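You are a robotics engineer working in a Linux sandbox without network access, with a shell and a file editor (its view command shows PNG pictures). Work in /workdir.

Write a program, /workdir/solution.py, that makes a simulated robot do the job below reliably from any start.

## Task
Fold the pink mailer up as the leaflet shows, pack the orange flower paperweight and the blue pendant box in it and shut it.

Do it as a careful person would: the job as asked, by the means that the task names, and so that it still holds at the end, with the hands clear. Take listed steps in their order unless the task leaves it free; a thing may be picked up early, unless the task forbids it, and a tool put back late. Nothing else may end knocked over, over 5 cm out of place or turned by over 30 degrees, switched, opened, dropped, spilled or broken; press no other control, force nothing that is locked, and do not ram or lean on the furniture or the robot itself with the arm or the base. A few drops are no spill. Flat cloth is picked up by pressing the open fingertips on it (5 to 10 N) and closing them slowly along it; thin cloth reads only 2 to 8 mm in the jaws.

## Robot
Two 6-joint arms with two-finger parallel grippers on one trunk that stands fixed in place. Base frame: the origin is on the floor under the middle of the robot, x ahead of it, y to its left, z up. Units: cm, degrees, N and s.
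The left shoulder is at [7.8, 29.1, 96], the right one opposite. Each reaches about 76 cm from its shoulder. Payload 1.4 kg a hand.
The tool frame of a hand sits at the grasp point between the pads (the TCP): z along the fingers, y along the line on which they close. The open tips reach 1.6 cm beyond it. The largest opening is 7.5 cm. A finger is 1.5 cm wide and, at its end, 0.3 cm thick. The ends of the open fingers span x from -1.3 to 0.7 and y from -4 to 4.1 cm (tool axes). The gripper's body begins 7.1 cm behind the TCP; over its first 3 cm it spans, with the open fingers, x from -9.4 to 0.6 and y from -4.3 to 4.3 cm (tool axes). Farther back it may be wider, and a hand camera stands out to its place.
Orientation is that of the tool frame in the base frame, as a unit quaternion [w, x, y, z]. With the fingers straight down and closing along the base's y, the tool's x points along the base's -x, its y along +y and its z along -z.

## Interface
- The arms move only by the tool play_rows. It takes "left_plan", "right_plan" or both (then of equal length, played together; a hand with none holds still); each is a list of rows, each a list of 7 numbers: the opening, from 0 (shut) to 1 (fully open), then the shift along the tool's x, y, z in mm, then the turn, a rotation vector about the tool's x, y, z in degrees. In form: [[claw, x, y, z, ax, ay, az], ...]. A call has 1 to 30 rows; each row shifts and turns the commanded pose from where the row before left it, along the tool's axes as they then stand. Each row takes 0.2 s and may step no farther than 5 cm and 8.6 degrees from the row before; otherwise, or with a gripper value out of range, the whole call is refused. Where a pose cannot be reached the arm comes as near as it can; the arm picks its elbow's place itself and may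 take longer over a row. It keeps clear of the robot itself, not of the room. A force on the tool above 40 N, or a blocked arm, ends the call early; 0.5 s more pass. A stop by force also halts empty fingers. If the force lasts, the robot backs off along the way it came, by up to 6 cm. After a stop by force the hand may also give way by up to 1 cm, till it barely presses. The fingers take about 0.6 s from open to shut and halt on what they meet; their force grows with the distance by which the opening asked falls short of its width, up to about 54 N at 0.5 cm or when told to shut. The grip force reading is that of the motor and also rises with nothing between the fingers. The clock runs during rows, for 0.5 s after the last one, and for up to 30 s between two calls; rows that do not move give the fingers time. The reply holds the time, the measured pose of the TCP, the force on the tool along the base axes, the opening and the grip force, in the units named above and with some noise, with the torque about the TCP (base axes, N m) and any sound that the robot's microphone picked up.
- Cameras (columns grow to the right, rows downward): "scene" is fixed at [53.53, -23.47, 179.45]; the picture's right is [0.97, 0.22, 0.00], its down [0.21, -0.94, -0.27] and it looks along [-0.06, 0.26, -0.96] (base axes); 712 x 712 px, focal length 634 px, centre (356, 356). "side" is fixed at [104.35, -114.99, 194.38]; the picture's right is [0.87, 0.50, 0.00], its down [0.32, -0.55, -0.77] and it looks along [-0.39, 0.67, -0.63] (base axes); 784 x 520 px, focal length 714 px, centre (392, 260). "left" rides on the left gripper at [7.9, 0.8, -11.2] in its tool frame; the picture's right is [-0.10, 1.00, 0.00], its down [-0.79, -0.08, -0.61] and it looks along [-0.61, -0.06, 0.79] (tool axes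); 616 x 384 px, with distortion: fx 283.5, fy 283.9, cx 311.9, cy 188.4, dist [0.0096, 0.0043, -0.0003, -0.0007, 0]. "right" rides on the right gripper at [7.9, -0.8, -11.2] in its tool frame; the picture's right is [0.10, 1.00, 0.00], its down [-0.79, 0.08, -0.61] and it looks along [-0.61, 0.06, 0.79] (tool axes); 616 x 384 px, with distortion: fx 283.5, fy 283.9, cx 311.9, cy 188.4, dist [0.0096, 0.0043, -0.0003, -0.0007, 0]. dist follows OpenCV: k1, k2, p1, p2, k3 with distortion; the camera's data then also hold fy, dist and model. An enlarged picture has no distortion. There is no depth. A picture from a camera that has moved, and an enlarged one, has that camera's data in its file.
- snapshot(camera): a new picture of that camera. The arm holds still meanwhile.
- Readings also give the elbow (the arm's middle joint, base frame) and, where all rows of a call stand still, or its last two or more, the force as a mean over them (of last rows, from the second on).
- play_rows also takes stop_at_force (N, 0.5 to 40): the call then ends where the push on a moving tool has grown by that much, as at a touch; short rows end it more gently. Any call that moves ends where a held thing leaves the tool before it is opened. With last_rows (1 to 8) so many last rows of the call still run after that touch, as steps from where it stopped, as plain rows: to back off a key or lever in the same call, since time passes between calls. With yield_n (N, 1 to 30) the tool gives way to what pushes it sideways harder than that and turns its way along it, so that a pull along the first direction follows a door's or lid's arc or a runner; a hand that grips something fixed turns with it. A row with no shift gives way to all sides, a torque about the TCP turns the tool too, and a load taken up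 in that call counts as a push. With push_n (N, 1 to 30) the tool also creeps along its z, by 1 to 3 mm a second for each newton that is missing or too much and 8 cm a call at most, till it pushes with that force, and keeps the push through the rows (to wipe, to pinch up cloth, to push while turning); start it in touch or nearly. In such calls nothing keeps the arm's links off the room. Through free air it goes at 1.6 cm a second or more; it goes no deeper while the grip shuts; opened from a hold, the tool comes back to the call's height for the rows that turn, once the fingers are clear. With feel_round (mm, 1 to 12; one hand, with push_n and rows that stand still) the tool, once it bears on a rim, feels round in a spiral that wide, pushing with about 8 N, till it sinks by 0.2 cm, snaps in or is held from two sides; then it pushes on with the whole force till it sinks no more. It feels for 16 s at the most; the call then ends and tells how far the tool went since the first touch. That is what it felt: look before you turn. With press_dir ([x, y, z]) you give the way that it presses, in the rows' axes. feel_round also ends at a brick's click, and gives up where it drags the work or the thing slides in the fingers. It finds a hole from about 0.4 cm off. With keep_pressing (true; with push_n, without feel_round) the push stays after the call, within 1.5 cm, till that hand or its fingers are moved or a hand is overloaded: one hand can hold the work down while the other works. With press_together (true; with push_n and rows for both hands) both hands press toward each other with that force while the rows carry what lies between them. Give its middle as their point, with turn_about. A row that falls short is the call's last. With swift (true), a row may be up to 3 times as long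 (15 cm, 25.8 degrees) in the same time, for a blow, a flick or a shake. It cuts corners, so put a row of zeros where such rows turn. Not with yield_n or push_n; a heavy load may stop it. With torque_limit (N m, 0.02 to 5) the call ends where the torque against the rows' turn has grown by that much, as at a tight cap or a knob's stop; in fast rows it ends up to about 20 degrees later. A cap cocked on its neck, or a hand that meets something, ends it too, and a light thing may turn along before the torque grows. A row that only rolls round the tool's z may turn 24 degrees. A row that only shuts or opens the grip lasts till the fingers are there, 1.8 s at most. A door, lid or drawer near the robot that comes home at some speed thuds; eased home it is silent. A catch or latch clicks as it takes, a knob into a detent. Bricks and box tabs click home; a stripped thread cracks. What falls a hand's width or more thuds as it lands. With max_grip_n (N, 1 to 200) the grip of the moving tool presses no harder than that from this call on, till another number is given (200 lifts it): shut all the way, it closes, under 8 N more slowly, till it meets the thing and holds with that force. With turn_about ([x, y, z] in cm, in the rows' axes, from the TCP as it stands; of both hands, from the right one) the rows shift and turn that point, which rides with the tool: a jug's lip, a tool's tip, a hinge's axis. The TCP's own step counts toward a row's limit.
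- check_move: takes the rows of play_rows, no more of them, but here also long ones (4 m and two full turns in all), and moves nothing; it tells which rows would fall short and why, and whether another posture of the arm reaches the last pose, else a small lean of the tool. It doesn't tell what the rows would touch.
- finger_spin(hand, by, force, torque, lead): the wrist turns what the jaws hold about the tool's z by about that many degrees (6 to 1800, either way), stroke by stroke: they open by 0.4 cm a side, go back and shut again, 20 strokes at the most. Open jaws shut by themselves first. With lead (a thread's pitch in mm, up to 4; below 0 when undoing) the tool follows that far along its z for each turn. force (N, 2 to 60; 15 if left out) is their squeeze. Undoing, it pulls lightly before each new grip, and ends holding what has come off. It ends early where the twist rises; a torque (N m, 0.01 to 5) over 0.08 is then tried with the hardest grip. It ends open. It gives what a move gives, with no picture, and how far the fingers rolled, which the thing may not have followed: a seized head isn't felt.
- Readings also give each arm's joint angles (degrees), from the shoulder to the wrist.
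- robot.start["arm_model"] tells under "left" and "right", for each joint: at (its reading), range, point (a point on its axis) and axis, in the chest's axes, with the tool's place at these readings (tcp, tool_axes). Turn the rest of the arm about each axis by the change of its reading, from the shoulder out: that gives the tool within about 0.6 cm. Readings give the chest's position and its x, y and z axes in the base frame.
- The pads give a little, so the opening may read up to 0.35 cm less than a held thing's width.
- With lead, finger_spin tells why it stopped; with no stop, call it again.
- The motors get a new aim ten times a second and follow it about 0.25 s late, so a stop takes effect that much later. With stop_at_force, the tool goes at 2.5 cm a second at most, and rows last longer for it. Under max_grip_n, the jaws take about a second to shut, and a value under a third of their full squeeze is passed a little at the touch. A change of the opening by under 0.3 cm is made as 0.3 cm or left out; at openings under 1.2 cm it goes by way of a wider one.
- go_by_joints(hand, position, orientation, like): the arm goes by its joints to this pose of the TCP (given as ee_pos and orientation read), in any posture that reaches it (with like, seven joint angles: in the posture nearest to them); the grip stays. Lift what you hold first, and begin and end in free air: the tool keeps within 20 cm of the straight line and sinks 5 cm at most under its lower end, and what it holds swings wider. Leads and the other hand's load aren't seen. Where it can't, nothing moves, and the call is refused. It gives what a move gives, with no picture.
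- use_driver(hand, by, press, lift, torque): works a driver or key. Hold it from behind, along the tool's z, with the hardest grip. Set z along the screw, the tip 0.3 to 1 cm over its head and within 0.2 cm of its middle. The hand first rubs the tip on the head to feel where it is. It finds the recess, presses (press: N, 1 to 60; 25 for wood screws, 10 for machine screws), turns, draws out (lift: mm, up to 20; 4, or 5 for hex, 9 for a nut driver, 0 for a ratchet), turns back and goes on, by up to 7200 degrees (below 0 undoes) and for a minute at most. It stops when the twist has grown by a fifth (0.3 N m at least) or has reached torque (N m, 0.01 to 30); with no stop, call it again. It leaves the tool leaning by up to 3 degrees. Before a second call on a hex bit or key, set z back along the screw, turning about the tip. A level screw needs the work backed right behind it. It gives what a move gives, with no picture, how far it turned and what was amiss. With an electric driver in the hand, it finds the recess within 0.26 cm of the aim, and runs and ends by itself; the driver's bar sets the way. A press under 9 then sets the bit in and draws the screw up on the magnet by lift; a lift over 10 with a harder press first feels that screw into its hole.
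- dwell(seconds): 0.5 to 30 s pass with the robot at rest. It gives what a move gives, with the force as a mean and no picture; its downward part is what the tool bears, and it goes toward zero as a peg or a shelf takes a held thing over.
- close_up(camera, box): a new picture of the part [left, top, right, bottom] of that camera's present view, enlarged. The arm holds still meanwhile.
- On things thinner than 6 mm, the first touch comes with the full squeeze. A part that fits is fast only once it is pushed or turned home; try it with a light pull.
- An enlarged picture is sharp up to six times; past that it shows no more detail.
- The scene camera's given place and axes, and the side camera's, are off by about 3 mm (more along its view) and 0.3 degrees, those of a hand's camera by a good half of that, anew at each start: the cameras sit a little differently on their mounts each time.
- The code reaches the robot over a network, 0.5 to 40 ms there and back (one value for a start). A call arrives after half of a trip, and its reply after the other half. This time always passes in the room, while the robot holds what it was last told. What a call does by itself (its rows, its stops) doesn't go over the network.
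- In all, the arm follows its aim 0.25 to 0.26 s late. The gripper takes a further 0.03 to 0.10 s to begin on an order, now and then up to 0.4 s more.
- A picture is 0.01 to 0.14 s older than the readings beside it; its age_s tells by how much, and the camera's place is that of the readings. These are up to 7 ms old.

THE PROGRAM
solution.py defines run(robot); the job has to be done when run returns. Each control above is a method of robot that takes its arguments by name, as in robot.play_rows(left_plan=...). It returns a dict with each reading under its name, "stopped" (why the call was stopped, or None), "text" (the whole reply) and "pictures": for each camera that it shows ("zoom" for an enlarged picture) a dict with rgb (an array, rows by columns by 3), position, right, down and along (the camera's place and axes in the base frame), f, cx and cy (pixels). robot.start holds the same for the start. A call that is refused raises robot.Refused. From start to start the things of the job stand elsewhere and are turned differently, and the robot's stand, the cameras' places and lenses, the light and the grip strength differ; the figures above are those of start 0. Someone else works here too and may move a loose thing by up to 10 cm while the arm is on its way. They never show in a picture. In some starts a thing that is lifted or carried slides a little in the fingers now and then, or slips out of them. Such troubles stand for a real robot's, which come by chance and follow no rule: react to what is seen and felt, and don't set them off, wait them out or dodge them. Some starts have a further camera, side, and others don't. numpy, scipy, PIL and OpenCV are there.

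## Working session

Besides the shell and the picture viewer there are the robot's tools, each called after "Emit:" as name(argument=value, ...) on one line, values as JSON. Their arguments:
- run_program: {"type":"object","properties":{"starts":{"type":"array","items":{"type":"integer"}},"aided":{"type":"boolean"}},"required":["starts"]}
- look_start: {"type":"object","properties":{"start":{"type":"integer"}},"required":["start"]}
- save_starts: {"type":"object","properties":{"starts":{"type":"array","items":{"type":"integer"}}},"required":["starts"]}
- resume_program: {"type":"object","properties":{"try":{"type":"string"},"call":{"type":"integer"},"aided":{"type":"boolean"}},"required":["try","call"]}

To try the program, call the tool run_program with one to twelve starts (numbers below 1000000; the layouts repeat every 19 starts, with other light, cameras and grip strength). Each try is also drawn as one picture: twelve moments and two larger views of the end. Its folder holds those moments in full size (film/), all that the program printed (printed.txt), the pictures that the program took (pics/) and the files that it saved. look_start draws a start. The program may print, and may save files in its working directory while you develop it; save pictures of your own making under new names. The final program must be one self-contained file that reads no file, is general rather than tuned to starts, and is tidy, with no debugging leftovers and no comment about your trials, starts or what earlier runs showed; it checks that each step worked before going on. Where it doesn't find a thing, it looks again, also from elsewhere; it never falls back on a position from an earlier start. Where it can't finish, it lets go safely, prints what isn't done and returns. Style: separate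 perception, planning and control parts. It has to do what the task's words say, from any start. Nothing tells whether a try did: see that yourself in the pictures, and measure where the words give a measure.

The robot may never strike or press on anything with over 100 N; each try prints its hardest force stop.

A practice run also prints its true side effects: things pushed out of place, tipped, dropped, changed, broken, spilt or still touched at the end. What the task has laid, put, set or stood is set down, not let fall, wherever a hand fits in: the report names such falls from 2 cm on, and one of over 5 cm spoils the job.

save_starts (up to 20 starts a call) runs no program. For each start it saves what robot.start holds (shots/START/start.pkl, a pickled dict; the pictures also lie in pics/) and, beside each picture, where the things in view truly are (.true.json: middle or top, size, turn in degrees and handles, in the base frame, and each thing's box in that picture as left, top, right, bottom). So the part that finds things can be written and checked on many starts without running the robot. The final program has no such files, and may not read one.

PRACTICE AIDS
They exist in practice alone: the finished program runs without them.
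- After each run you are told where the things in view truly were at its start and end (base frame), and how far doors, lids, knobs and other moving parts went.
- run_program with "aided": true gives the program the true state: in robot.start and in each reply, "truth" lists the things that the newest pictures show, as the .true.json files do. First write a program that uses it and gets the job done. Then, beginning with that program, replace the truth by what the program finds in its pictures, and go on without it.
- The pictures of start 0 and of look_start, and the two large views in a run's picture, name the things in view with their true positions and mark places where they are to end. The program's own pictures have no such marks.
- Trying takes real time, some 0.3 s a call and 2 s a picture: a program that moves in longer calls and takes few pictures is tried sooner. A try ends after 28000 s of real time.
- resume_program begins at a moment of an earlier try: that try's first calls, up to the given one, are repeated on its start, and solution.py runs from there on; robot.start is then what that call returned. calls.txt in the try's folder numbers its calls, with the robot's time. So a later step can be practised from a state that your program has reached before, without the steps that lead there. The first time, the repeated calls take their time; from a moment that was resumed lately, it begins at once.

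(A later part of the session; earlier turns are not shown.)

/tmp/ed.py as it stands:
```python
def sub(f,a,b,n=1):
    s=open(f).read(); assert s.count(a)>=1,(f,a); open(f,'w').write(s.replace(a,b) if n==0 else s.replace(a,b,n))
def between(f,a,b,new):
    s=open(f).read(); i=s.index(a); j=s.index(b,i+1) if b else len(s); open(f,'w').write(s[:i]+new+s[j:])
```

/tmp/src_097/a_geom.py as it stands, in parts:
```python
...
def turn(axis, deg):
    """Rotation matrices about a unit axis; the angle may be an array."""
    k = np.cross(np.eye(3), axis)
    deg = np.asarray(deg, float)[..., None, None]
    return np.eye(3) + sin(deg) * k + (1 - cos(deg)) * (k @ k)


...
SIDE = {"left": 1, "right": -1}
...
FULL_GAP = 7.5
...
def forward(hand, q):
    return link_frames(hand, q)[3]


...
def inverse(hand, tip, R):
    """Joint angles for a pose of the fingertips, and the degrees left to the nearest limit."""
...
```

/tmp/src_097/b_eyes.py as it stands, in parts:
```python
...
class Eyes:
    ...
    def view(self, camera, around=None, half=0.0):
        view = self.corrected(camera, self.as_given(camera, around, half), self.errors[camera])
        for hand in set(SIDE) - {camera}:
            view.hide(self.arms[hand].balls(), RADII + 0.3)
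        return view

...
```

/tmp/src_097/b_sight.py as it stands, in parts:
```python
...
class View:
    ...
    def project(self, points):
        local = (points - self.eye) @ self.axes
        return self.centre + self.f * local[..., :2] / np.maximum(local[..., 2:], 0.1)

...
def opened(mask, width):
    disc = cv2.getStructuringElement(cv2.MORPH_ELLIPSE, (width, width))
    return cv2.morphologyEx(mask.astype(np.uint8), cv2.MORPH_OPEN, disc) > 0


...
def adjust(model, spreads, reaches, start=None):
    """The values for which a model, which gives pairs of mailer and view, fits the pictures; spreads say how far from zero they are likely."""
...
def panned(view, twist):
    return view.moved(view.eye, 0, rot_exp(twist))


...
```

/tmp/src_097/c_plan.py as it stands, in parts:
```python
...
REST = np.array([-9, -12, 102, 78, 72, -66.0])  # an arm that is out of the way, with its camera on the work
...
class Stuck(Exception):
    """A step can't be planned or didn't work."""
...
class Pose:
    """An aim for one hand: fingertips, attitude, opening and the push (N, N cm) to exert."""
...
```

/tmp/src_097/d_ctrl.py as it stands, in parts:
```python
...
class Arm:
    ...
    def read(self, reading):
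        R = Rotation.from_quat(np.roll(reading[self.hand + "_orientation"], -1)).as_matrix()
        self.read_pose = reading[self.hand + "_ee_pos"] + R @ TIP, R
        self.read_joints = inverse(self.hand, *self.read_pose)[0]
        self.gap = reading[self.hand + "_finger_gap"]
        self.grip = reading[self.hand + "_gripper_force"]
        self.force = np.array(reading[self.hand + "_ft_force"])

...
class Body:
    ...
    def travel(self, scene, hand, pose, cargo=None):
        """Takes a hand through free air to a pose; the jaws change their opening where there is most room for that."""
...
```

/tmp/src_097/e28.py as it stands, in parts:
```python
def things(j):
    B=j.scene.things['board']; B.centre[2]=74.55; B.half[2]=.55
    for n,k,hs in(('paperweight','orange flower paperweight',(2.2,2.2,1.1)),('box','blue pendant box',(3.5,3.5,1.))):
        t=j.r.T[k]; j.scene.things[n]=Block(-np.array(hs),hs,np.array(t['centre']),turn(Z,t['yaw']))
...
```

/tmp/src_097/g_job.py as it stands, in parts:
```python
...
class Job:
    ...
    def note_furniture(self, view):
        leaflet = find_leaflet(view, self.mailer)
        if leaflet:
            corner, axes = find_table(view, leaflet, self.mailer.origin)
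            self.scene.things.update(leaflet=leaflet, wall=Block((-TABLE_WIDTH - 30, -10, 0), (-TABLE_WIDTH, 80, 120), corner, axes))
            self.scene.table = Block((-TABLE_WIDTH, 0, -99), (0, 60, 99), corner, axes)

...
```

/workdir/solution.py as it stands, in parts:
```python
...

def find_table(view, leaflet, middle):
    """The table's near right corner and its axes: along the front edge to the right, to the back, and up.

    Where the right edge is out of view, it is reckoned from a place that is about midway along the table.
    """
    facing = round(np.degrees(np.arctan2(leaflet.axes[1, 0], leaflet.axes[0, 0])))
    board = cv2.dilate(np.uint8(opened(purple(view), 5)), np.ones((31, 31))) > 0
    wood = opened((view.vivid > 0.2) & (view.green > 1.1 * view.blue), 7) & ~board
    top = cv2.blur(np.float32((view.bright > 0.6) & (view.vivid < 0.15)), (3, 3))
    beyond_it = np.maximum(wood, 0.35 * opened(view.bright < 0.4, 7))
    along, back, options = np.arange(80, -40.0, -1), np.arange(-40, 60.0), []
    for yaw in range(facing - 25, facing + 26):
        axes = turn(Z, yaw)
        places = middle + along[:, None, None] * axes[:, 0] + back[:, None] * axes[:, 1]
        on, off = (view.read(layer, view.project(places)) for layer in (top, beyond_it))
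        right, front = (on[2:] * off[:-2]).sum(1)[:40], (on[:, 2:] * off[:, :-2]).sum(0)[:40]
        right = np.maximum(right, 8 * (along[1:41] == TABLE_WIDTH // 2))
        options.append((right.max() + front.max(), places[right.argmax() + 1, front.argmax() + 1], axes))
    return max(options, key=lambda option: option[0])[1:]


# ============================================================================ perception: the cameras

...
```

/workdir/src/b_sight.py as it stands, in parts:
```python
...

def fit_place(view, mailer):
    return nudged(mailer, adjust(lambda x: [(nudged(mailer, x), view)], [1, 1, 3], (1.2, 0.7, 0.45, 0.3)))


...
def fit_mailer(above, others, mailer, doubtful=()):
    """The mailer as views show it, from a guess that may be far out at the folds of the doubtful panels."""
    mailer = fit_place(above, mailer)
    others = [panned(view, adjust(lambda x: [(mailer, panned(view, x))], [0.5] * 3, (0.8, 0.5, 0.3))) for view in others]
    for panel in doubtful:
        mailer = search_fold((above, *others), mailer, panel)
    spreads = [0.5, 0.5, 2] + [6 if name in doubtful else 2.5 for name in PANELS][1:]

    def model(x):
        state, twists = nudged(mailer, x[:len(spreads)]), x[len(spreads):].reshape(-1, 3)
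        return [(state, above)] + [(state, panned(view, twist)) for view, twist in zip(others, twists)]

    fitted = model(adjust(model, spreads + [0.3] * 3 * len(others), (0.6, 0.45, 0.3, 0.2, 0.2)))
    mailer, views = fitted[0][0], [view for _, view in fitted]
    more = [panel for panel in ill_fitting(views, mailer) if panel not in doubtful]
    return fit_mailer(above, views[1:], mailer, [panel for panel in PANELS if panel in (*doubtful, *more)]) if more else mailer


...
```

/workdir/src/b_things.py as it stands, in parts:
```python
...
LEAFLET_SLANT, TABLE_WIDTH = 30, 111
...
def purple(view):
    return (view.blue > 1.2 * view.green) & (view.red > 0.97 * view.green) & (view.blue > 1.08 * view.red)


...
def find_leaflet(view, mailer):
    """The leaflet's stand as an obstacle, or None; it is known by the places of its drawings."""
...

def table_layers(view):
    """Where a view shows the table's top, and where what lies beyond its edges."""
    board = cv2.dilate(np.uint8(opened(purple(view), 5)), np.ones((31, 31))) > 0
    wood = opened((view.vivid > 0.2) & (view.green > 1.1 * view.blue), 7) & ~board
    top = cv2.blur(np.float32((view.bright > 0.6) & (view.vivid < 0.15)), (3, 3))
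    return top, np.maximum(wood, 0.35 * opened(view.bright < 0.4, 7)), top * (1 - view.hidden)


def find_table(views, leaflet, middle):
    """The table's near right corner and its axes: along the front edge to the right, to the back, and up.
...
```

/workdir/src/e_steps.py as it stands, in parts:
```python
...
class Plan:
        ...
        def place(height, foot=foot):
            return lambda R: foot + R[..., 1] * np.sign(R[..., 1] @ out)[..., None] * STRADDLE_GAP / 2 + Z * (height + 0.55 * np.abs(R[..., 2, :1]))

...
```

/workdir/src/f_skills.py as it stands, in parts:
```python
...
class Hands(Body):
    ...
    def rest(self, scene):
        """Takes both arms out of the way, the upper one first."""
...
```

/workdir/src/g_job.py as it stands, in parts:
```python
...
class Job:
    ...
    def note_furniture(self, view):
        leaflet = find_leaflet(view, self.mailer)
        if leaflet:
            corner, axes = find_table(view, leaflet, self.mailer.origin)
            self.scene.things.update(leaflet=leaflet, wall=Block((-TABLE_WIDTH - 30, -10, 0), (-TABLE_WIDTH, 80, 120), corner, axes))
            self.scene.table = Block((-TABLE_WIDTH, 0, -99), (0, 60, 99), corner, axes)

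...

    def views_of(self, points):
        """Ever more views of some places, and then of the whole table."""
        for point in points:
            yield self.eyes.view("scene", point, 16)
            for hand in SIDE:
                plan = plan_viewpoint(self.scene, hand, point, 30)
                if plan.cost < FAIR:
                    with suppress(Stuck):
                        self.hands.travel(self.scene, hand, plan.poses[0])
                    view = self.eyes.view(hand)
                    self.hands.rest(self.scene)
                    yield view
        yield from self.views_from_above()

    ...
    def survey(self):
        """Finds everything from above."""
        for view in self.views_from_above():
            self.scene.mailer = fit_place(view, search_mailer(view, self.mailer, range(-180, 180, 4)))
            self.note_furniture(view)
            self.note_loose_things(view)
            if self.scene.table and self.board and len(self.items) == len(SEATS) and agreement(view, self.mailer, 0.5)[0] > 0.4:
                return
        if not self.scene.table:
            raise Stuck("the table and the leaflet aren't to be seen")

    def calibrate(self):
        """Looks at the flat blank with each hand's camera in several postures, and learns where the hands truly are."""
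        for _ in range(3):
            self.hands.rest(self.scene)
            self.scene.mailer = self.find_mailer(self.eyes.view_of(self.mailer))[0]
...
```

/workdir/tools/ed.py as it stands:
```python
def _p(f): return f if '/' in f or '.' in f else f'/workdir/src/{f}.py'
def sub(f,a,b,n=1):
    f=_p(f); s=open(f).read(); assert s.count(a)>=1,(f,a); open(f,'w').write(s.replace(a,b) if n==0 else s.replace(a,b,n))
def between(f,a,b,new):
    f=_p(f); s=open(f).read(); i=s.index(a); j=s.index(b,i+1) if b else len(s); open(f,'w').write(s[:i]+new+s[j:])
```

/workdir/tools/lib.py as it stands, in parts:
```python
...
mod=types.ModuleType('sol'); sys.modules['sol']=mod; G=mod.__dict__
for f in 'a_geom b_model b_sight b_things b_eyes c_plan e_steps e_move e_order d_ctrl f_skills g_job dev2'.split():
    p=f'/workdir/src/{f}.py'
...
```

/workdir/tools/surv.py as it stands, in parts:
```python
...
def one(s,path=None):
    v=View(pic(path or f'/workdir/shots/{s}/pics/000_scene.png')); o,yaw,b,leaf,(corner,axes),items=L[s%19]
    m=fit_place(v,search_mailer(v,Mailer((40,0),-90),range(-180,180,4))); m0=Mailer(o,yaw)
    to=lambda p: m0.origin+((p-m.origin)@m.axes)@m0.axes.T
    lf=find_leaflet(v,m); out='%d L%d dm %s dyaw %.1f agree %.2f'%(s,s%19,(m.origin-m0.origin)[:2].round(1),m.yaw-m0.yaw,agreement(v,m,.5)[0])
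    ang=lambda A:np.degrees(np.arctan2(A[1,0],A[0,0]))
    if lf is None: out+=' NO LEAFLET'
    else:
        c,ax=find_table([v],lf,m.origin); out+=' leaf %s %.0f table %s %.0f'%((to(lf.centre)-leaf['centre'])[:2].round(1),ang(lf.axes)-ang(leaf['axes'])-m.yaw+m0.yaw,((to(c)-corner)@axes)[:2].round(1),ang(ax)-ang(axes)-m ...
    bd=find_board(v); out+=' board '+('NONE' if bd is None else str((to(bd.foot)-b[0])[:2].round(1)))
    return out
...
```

```bash
cd /workdir && ./py 300 <<'EOF'
from ed import *
between('b_things','def table_layers(view):',None,'''def find_table(view, leaflet, middle):
    """The table's near right corner and its axes: along the front edge to the right, to the back, and up.

    Where the right edge is out of view, it is reckoned from a place that is about midway along the table.
    Where the front edge is, it is put just before all that shows of the top.
    """
    facing = round(np.degrees(np.arctan2(leaflet.axes[1, 0], leaflet.axes[0, 0])))
    board = cv2.dilate(np.uint8(opened(purple(view), 5)), np.ones((31, 31))) > 0
    wood = opened((view.vivid > 0.2) & (view.green > 1.1 * view.blue), 7) & ~board
    top = cv2.blur(np.float32((view.bright > 0.6) & (view.vivid < 0.15)), (3, 3))
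    beyond_it = np.maximum(wood, 0.35 * opened(view.bright < 0.4, 7))
    along, back, options = np.arange(80, -40.0, -1), np.arange(-45, 55.0), []
    for yaw in range(facing - 25, facing + 26):
        axes = turn(Z, yaw)
        places = middle + along[:, None, None] * axes[:, 0] + back[:, None] * axes[:, 1]
        on, off, bare = (view.read(layer, view.project(places)) for layer in (top, beyond_it, top * (1 - view.hidden)))
        right, front = (on[2:] * off[:-2]).sum(1)[:40], (on[:, 2:] * off[:, :-2]).sum(0)[:45]
        right = np.maximum(right, 8 * (along[1:41] == TABLE_WIDTH // 2))
        front += 0.05 * back[:45] - np.convolve(bare.sum(0), [0] + [0.15] * 6)[:45]
        options.append((right.max() + front.max(), places[right.argmax() + 1, front.argmax() + 1], axes))
    return max(options, key=lambda option: option[0])[1:]
''')
sub('g_job','''        leaflet = find_leaflet(view, self.mailer)
        if leaflet:
            corner''','''        if leaflet := find_leaflet(view, self.mailer) or self.scene.things.get("leaflet"):
            corner''')
sub('g_job','''    def views_of(self, points):''','''    def views_from_aside(self):
        """Views from the resting hands, tilted up to see the back of the table, and set right by the mailer in them."""
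        for hand, tilt in product(("right", "left"), (-22, -8)):
            self.hands.rest(self.scene)
            tip, R = forward(hand, REST)
            with suppress(Stuck):
                self.hands.travel(self.scene, hand, Pose(tip, R @ turn(Y, tilt), FULL_GAP))
            yield aimed(self.eyes.view(hand), self.mailer, 3, (5, 4, 3, 2, 1))

    def views_of(self, points):''')
sub('g_job','''        if not self.scene.table:
            raise Stuck("the table and the leaflet aren't to be seen")
''','''        if not self.scene.table:
            leaflet = next(filter(None, (find_leaflet(aside, self.mailer) for aside in self.views_from_aside())), None)
            if not leaflet:
                raise Stuck("the table and the leaflet aren't to be seen")
            self.scene.things["leaflet"] = leaflet
            self.note_furniture(view)
''')
sub('g_job','"""Finds everything from above."""','"""Finds everything from above, or else from aside."""')
sub('b_sight','''def fit_place(view, mailer):''','''def aimed(view, mailer, spread, reaches):
    """A view with its camera so turned that it shows the mailer in its place."""
    return panned(view, adjust(lambda x: [(mailer, panned(view, x))], [spread] * 3, reaches))


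def fit_place(view, mailer):''')
sub('b_sight','[panned(view, adjust(lambda x: [(mailer, panned(view, x))], [0.5] * 3, (0.8, 0.5, 0.3))) for view in others]','[aimed(view, mailer, 0.5, (0.8, 0.5, 0.3)) for view in others]')
from lib import *
for h in SIDE:
  for t in (-22,-8):
    tip,R=forward(h,REST); print(h,inverse(h,tip,R@turn(Y,t)))
EOF
sed -i 's/find_table(\[v\],lf/find_table(v,lf/' tools/surv.py; python3 tools/brief.py 097_start65 | cut -c1-230 | tail -32
```

```text
left (array([-26.41, -15.35, 109.69,  76.82,  47.4 , -82.67]), np.float64(11.183741692862696))
left (array([-15.27, -14.19, 104.95,  76.62,  63.2 , -71.44]), np.float64(11.379543118290101))
right (array([-26.41, -15.35, 109.69,  76.82,  47.4 , -82.67]), np.float64(11.183741692862696))
right (array([-15.27, -14.19, 104.95,  76.62,  63.2 , -71.44]), np.float64(11.379543118290101))
=> 32.8,13.3,-72 #58
lift front wall @58 [l3] => 33.0,13.4,-72 FW=15 #73
front wall @73 mv [ 38 9 -70] (drag6.1) => 37.0,9.8,-70 #83
[r26] => 39.4,10.4,-67 #111
front wall @111 [r15] => 41.2,11.1,-65 #140
front wall @140 mv [ 36 9 -62] (drag6.1) => 37.0,9.1,-64 #150
[r19] => 38.9,9.7,-59 #184
front wall @184 [r12] => 39.2,9.5,-59 FW=66 #208
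front wall @208 mv [ 38 12 -78] (shift0.8) => 37.3,11.7,-79 #220
[r5] => 37.3,11.7,-79 FW=94 RFE=-36 LFE=-39 #250
raise the edge of a back ear @250 mv [ 34 15 -86] (shift0.1) => 33.2,14.7,-86 #263
[l22] => 33.2,15.5,-86 RBE=17 ERR [0.49, 0.37, 0.6] LBE+55 #278
back wall @278 [r21] => 33.3,15.6,-85 RBE=29 BW=38 #312
lift left inner wall @312 [l6] => 33.7,14.9,-84 LIW=22 ERR [0.46, 0.31, 0.25] LIW-9 #326
lift right inner wall @326 [l7] => 34.1,15.2,-84 RIW=11 ERR [0.47, 0.29, 0.67] LIW-8 #341
left front ear @341 [l15] => 33.5,15.6,-82 FW=87 LFE=65 #376
left front ear @376 [l5] => 33.5,15.6,-82 LFE=93 #403
right front ear @403 [r13] => 33.4,15.6,-82 RFE=84 #437
right back ear @437 [r6] => 33.5,15.6,-82 RBE=90 #464
left back ear @464 [l25] => 33.6,15.6,-82 LBE=90 #496
roll in the right side @496 mv [ 43 14 -82] (shift0.1) => 42.3,13.5,-82 #509
[r21] <552 ['stopped in row 1 (right hand): the held thing left the tool; the commanded pose is now the measured one'> => 41.0,13.7,-82 BW=47 RBE=84 RIW=73 ROW=66 RWT=34 ERR [0.42, 0.35, 0.02] RFE-20 ROW-14 RWT+46 RIW+28 #592
roll in the right side @592 [r25] <625 ['the right forearm leant on something, up to 4 N']> <631 ['the right forearm leant on something, up to 5 N']> => 40.2,14.1,-82 RBE=87 ERR [0.49, 0.31, 0.09] RFE-16 ROW-15 RWT+44 RIW+27 #649
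roll in the right side @649 mv [ 45 11 -82] (shift0.1) => 44.5,11.0,-82 ROW=52 RWT=32 ERR [0.41, 0.35, 0.42] RFE-18 RWT+49 RIW+29 #663
[r19] => 43.9,11.4,-82 ROW=64 RWT=35 ERR [0.4, 0.4, 0.25] RFE-20 ROW-11 RWT+45 RIW+32 #718
roll in the right side @718 [r18] => 43.4,12.0,-82 RBE=88 ERR [0.36, 0.32, 0.26] RFE-19 ROW-13 RWT+44 RIW+35 #773
roll in the right side @773 mv [ 41 17 -82] (shift0.1) => 40.2,16.4,-83 ROW=51 RWT=33 ERR [0.41, 0.35, 0.79] RFE-19 RWT+46 RIW+35 #786
[r31] => 39.4,16.6,-82 ROW=61 ERR [0.42, 0.32, 0.14] RFE-93 ROW-8 RWT+44 RIW+27 #841
roll in the right side @841 [r30] => 38.6,17.0,-82 RBE=85 ROW=66 ERR [0.37, 0.24, 0.32] RFE-89 ROW-14 RWT+50 RIW+38 #892
 !!STUCK failed to roll in the right side
```

```bash
cd /workdir && sed -n '/^def propping/,/^def plan_turn/p' src/e_steps.py; grep -n "def side_step" -A22 src/e_order.py
```

```text
def propping(mailer, ear, states):
    """The hold that pinches a folded back ear and turns the back wall upright by it."""
    mailer, s, start = mailer.folded({ear: 90}), outward(ear), mailer.folds[BACK]
    grip = lambda angle: mailer.folded({BACK: angle}).on(ear, s * 11.1, 7.6)
    touching, across = (ear, ear.replace("back", "front")), mailer.way(1, 0)
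    stations = [Station(lambda R: grip(start) - 4.5 * R[..., 2], whichever, 3, mailer, touching), Station(grip(start), whichever, 3, mailer, touching, steady=50)]
    steps = [(angle, force, mailer.folded({BACK: angle})) for angle, force in zip(np.linspace(start, PROPPED, 4)[1:], (6, 11, 13))]
    for angle, force, state in steps + [(PROPPED, 13, state) for state in states]:
        stations.append(Station(grip(angle), whichever, CARD, state, touching, -force * Z, 50, about_back_crease(mailer, angle)))
    return Hold(stations, swung(with_jaws(across, -Z), across, range(-20, 31, 4)), press=2, pinch=28)


def crease_top_stations(mailer, side):
    """Shut fingers raise a side flap from under its edge, and end lying across the top of its outer wall."""
    s, (outer, top, inner), v = outward(side), side_flap(side), -1
    out = mailer.way(s, 0)
    touching = (outer, top, inner, side + " front ear", side + " back ear")
    leaning = lambda lean: swung(swung(with_jaws(out, -Z), np.cross(Z, out), [lean]), Z, range(-36, 37, 6))
    liking = lambda R: (R[..., 0] @ out / 0.4) ** 2
    station = lambda place, lean, state: Station(place, liking, 0, state, touching, steady=3, attitudes=leaning(lean))
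    stations = [station(mailer.at(s * u, v, height), 42, mailer) for u, height in ((21.3, 2.7), (21, 0.7), (18.6, 0.7))]
    for folds, reach, lean in (((12, 8, 36), 2.8, 45), ((32, 8, 38), 2.7, 55), ((55, 8, 36), 2.6, 65), ((78, 7, 33), 2.6, 75), ((90, 10, 45), 2.4, 80), ((90, 12, 58), 2.2, 83)):
        state = mailer.folded(dict(zip((outer, top, inner), folds)))
        stations.append(station(on_face(state.on(inner, s * (INNER_U + reach), v), -state.facing(inner), CARD / 2), lean, state))
    stations.append(station(mailer.at(s * 7.1, v, 6.6), 83, mailer.folded({outer: 90, top: 17, inner: 75})).straining(-28 * Z - 9 * out))
    stations.append(station(mailer.at(s * 6.8, v, 5.9), 80, mailer.folded({outer: 90, top: 90, inner: 40})).straining(-26 * Z - 3 * out))
    return stations


def roll_stations(mailer, side):
    """Open jaws take a creased side flap between them, stand its outer wall up and swing its inner wall down."""
    s, (outer, top, inner) = outward(side), side_flap(side)
    out = mailer.way(s, 0)
    touching = (outer, top, inner, side + " front ear", side + " back ear")
    forward_leans = swung(with_jaws(out, -Z), mailer.way(1, 0), range(0, 45, 3))
    inward = lambda tilt: Z * sin(tilt) - out * cos(tilt)

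    def station(place, tilt, gap, state, load):
        attitudes = swung(forward_leans, np.cross(Z, out), [tilt])
        return Station(place, lambda R: (R[..., 2, 0] / 0.9) ** 2, gap, state, touching, load, 3, attitudes=attitudes)

    stations, start = [], mailer.folds[outer]
    for angle, reach, spare, force in ((start, 7.5, 0.9, 0), (start, 3.8, 0.8, 0), (start / 2 + 45, 3.8, 0, 2), (90, 3.7, 0, 3.5)):
        state = mailer.folded({outer: angle})
        outer_tip = state.on(outer, s * (WALL_U + reach), 0, -CARD / 2 - spare)
        stations.append(station(outer_tip + inward(38) * FULL_GAP / 2, 38, FULL_GAP, state, force * state.facing(outer)))
    for swing, reach, tilt in ((88, 3.8, 32), (115, 3.7, 20), (135, 3.6, 10), (150, 3.5, 4), (163, 3.4, 0)):
        state = mailer.folded({outer: 90, top: 0.55 * swing, inner: 0.45 * swing})
        inner_tip = state.on(inner, s * (INNER_U + reach), 0, -CARD)
        gap = (WALL_U + CARD / 2 - (inner_tip - mailer.origin) @ out) / cos(tilt)
        stations.append(station(inner_tip - inward(tilt) * gap / 2, tilt, gap, state, -3 * out - 1.5 * Z))
    return stations + [station(mailer.at(s * 8.4, 0, 2.4), -5, 1.5, mailer.folded({outer: 90, top: 80, inner: 100}), -1.5 * out)]


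def plan_side(scene, side):
    """Creases a side flap's top unless that is done, and rolls the flap in."""
    outer, top, inner = side_flap(side)
    s, mailer = outward(side), scene.mailer
    standing = mailer.folded({BACK: PROPPED + 2})
    first = crease_top_stations(standing, side) if mailer.folds[top] < 30 else []
    second = roll_stations(standing.folded(dict(zip(side_flap(side), CREASED))) if first else standing, side)
    second[0].steady = 0
    states = [station.mailer for station in second[3:8:2]]
    if mailer.folds[OTHER[side] + " outer wall"] < 80:
        holds = [propping(mailer, OTHER[side] + " back ear", states)]
    else:
        holds = pinching_side(mailer, OTHER[side], states)
    plan = plan_with_help(scene, side, first + second, holds)
    plan.creasing, plan.rolling, last = plan.poses[:len(first)], plan.poses[len(first):-1], plan.poses[-1]
    plan.rocking = [Pose(last.tip - mailer.way(s * shift, 0), turn(mailer.way(0, s), tilt) @ last.R, 0, last.load) for shift, tilt in ((0, 7), (0.4, -7))]
    return plan


def holding_tray(mailer, hand, states):
    """The holds by which a hand keeps the finished tray in place."""
    s = outward(hand)
    return pinching(mailer, FRONT, [(s * u, -8.2) for u in (3, -3, 5.5)], states) + pinching_side(mailer, hand, states)


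def plan_turn(scene, hand, panel, spot, leans, top):
88:def side_step(folds, tries, locked):
89-    for side in ("right", "left"):
90-        name, (outer, top, inner) = f"roll in the {side} side", side_flap(side)
91-        if folds[outer] + folds[top] + folds[inner] < RAISED:
92-            return lift_step(inner, 40)
93-        if folds[outer] < 75 or side not in locked and (tries[name] < 2 or folds[top] + folds[inner] < 160):
94-            return Step(name, lambda scene: plan_side(scene, side), "fold_side", {BACK: 90, **dict(zip(side_flap(side), ROLLED))}, TRAY_PLACE)
95-    return None
96-
97-
98-def wing_step(folds, tries):
99-    for wing in WINGS:
100-        if folds[wing] < 45:
101-            return Step("bend the " + wing, lambda scene: plan_turn_wing(scene, wing, 108), "turn_flap", {wing: 62}, LID_PLACE)
102-        if folds[wing] < 80:
103-            return Step("fold in the " + wing, lambda scene: plan_squeeze_wing(scene, wing), "squeeze_flap", {wing: 90}, LID_PLACE)
104-    return None
105-
106-
107-def plan_tip_lid(scene):
108-    """The mailer is hard to move once its lid is tipped, so its place has to do for shutting too."""
109-    plan = plan_squeeze_tuck_flap(scene, 62)
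110-    plan.cost = max(plan.cost, plan_shut(scene.having(scene.mailer.folded(TIPPED))).cost)
```

```bash
cd /workdir && sed -n '1,/def turn_flap/p' src/f_skills.py
```

```text
# ============================================================================ control: skills

EMPTY = 0.1  # what shut jaws read with nothing between them
BACK_OFF = -4.5 * Z  # in the hand's axes


class Hands(Body):
    """Carries out plans."""

    def __init__(self, robot):
        super().__init__(robot)
        self.eyes = Eyes(robot, self.arms)
        self.helper, self.held, self.pinching, self.way_back = None, None, False, BACK_OFF
        self.failures = 0  # of the step in hand
        self.locked = set()  # the sides whose tabs have clicked home

    def approach(self, scene, hand, pose):
        """Brings a hand near the mailer, and makes sure that this hasn't been moved meanwhile."""
        self.travel(scene, hand, pose)
        if self.failures < 3 and not self.helper and not self.eyes.in_place(scene.mailer):
            raise Moved("the mailer isn't where it was")

    def rest(self, scene):
        """Takes both arms out of the way, the upper one first."""
        for hand in sorted(SIDE, key=lambda hand: -self.arms[hand].tip[2]) * 3:
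            arm = self.arms[hand]
            try:
                if not arm.at_rest:
                    self.travel(scene, hand, Pose(*forward(hand, REST), FULL_GAP))
                if arm.adrift:
                    self.send_afresh(hand)
            except (Stuck, self.robot.Refused):
                with suppress(Stuck):
                    self.move(hand, [arm.aim.but(3 * Z - 3 * arm.aim.R[:, 2], load=NO_LOAD)], step=1.5)

    def release(self, scene):
        """Frees both hands from whatever they hold or press on, the helping one last."""
        for hand in sorted(SIDE, key=lambda hand: hand == self.helper):
            arm = self.arms[hand]
            if scene.distance(arm.tip) < 5:
                with suppress(Stuck):
                    self.let_go(hand, min(max(arm.gap + 1.5, 3), FULL_GAP))
        self.helper = None

    def enter(self, hand, poses, step=1.0):
        """Leads a hand exactly through poses at which it should meet nothing yet."""
        arm = self.arms[hand]
        self.trim(hand, 0.3, 1)
        self.move(hand, [*poses, poses[-1]], step)
        if np.linalg.norm(arm.tip - arm.aim.tip) > 1.8:
            raise Stuck(f"the {hand} hand met something on its way in")
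        self.trim(hand, 0.3, 1)

    def pinch(self, hand, force, thickness=CARD):
        """Shuts the jaws on card, and makes sure that they have it."""
        self.set_jaws(hand, 0, force)
        if not EMPTY < self.arms[hand].gap < thickness + 0.5:
            raise Stuck(f"the {hand} hand missed the card")

    def take_hold(self, scene, plan):
        hand, hold, poses = OTHER[plan.hand], plan.hold, plan.hold_poses
        self.approach(scene, hand, poses[0])
        self.helper, self.way_back = hand, (poses[0].tip - poses[1].tip) @ poses[1].R
        self.enter(hand, poses[1:2], 1.2)
        gap = 0 if hold.pinch else poses[1].gap
        if hold.pinch:
            self.pinch(hand, hold.pinch, hold.thickness)
        turning = [pose.but(gap=0) for pose in poses[2:5] if pose.load.any()]
        self.move(hand, [poses[1].but(gap=gap, load=-hold.press * Z), *turning], step=0.6, swing=3)
        self.held, self.pinching = self.arms[hand].aim, bool(hold.pinch)

    def let_go(self, hand, gap=PINCH_GAP, way=BACK_OFF):
        """Unloads a hand, opens it if it is shut on something, and draws it back."""
        arm = self.arms[hand]
        pose = arm.aim.but(load=NO_LOAD)
        if hand == self.helper:
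            self.helper, way = None, self.way_back
        if arm.gap > EMPTY and pose.gap < arm.gap - 0.1:
            self.move(hand, [pose] + [pose.but(gap=gap)] * 3, max_grip_n=200)
            pose = pose.but(gap=gap)
        self.move(hand, [pose, pose.but(pose.R @ way)], step=1.5)

    def work(self, hand, poses, step=1.0, swing=4.0, share=1.0, **options):
        """Moves the working hand, on past stops for card that leaves the jaws, while a helping hand takes up its sideways push."""
        arm = self.arms[hand]
        for _ in range(4):
            plans = {name: [] for name in (hand, self.helper) if name}
            for pose in poses:
                rows = arm.rows_along([pose], step, swing)
                plans[hand] += rows
                if self.helper:
                    plans[self.helper] += self.rows_to_resist(pose.tip, -share * pose.load[:3] * [1, 1, 0], len(rows))
            if self.play(plans, **options):
                return
            poses = poses[np.argmin([pose.distance(arm.aim.but(gap=arm.gap)) for pose in poses]):]

    def rows_to_resist(self, point, push, count):
        """Rows in which the helping hand builds up a push that acts at a point."""
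        helper, held = self.arms[self.helper], self.held
        twist = np.cross(point - held.tip, push) * self.pinching
        loads = np.linspace(helper.aim.load, np.r_[push[:2], held.load[2], twist], count + 1)[1:]
        return [row for load in loads for row in helper.rows_to(held.but(load=load))]

    def steer(self, hand, poses, most, tolerance=0.3, tries=2, step=1.0):
        """Leads the fingertips through poses, pushing harder, up to a limit, where they lag behind."""
        arm, extra = self.arms[hand], np.zeros(3)
        for pose in poses:
            for _ in range(tries + 2 * (pose is poses[-1])):
                load = pose.load[:3] + extra
                load *= min(1, most / max(np.linalg.norm(load), 1e-6))
                self.work(hand, [pose.but(load=load)], step)
                lag = pose.tip - arm.tip
                extra = load - pose.load[:3] + 0.7 * np.linalg.solve(arm.compliance() + 0.08 * np.eye(3), lag)
                if np.linalg.norm(lag) < tolerance:
                    break

    def slide_in(self, hand, poses, most):
        """Slides the fingertips through poses, easing them off the table where they jam on it; gives the lag that is left."""
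        arm, load = self.arms[hand], np.zeros(3)
        self.move(hand, poses, step=0.9)
        for _ in range(5):
            lag = poses[-1].tip - arm.tip
            if np.linalg.norm(lag) < 0.45:
                break
            load += lag * [1.1, 1.1, 2.8]
            load *= min(1, most / np.linalg.norm(load))
            self.work(hand, [poses[-1].but(load=load)])
        return np.linalg.norm(poses[-1].tip - arm.tip)

    def push_along(self, hand, poses, pushes, force, lead=5):
        """Pushes the fingertips along a path, aiming just ahead of them, and harder, up to the given pushes, where they stall."""
        arm, path = self.arms[hand], finely([pose.but(load=push) for pose, push in zip(poses, pushes)], 0.25)
        tips, last = np.array([pose.tip for pose in path]), len(path) - 1
        at, push, aside, stalls = 0, force, np.zeros(3), 0
        while at < last - 1 and stalls < 6:
            aim = min(at + lead, last)
            way = unit(path[at].load[:3])
            self.work(hand, [path[aim].but(load=push * way + aside)], step=1.3, swing=6)
            now = at + np.linalg.norm(tips[at:aim + 8] - arm.tip, axis=1).argmin()
            off, tangent = tips[now] - arm.tip, unit(tips[min(now + 2, last)] - tips[max(now - 2, 0)])
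            aside = 0.7 * aside + 0.5 * np.linalg.solve(arm.compliance() + 0.08 * np.eye(3), off - tangent * (off @ tangent))
            aside /= max(np.linalg.norm(aside) / 2.5, 1)
            push = np.clip(push + 2.2 * (0.8 - min((now - at) / (aim - at), 1.3)), 0, np.linalg.norm(path[now].load))
            stalls = 0 if now > at + 1 else stalls + 1
            at = now
        return at >= last - 3

    def lift_edge(self, scene, plan):
        hand, low = plan.hand, plan.poses[1]
        down = -STRADDLE_PRESS * Z

        def rolled(angle, share=1.0):
            T = turn(plan.along, angle)
            tip = plan.foot + T @ (low.tip - plan.foot)
            return Pose(tip, T @ low.R, 0, np.r_[down, share * np.cross(plan.foot - tip, down)])

        self.approach(scene, hand, plan.poses[0])
        self.move(hand, [low.but(0.4 * Z), low.but(0.4 * Z)], step=1)
        self.trim(hand)
        self.move(hand, [low.but(load=-4 * Z), low.but(load=down)], step=1)
        self.set_jaws(hand, 0, (16, 19, 14)[self.failures % 3])
        self.move(hand, [rolled(0, share) for share in (0.3, 0.6, 0.8, 1)] + [rolled(angle) for angle in np.arange(2.5, plan.roll + 2.6, 2.5)])
        self.wait(3)
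        last, gap = self.arms[hand].aim, min(self.arms[hand].gap + 0.7, FULL_GAP)
        easing = [last.but(gap=gap + share * (FULL_GAP - gap), load=(1 - share) * last.load) for share in (0, 0, 0.15, 0.3, 0.45, 0.6, 0.8, 1)]
        self.move(hand, [*easing, plan.poses[-1].but(gap=FULL_GAP)], step=1.5, max_grip_n=200)

    def sweep(self, scene, plan):
        """Folds a panel well past its place and holds it there, so that it springs back to its place."""
        hand, entry = plan.hand, len(plan.poses) - len(plan.angles)
        self.take_hold(scene, plan)
        self.travel(scene, hand, plan.poses[0])
        self.trim(hand, 0.3, 1)
        if self.slide_in(hand, plan.poses[1:entry], 2 * plan.force + 2) > 1.6:
            raise Stuck(f"the fingertips didn't get behind the {plan.panel}")
        self.push_along(hand, plan.poses[entry - 1:], plan.pushes[:1] + plan.pushes, plan.force)
        self.wait(10)
        clear = np.abs(plan.angles - (SPRING_BACK * plan.angles[-1] - 22)).argmin()
        back = plan.poses[entry + clear:-1][::-1]
        self.work(hand, [*back, back[-1].but(-0.5 * unit(plan.pushes[clear]) - 5 * back[-1].R[:, 2])], step=1.5)
        self.let_go(self.helper)

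    def turn_pinched(self, hand, poses, grip, swing):
        """Pinches card at the first pose, turns it through the others, holds it there, and lets go of it on the way back."""
        self.pinch(hand, grip)
        turning = [pose.but(gap=0) for pose in poses[1:]]
        self.work(hand, turning, step=0.6, swing=swing)
        self.wait(10)
        self.work(hand, turning[-2:-4:-1], step=0.6, swing=swing)
        self.let_go(hand, poses[0].gap)

    def turn_by_ear(self, scene, plan):
        self.take_hold(scene, plan)
        for mailer, poses in plan.strokes:
            self.travel(scene.having(mailer), plan.hand, poses[0])
            self.enter(plan.hand, poses[1:3], 0.9)
            self.turn_pinched(plan.hand, poses[2:], 45, 3)
        self.let_go(self.helper)

    def turn_flap(self, scene, plan):
```

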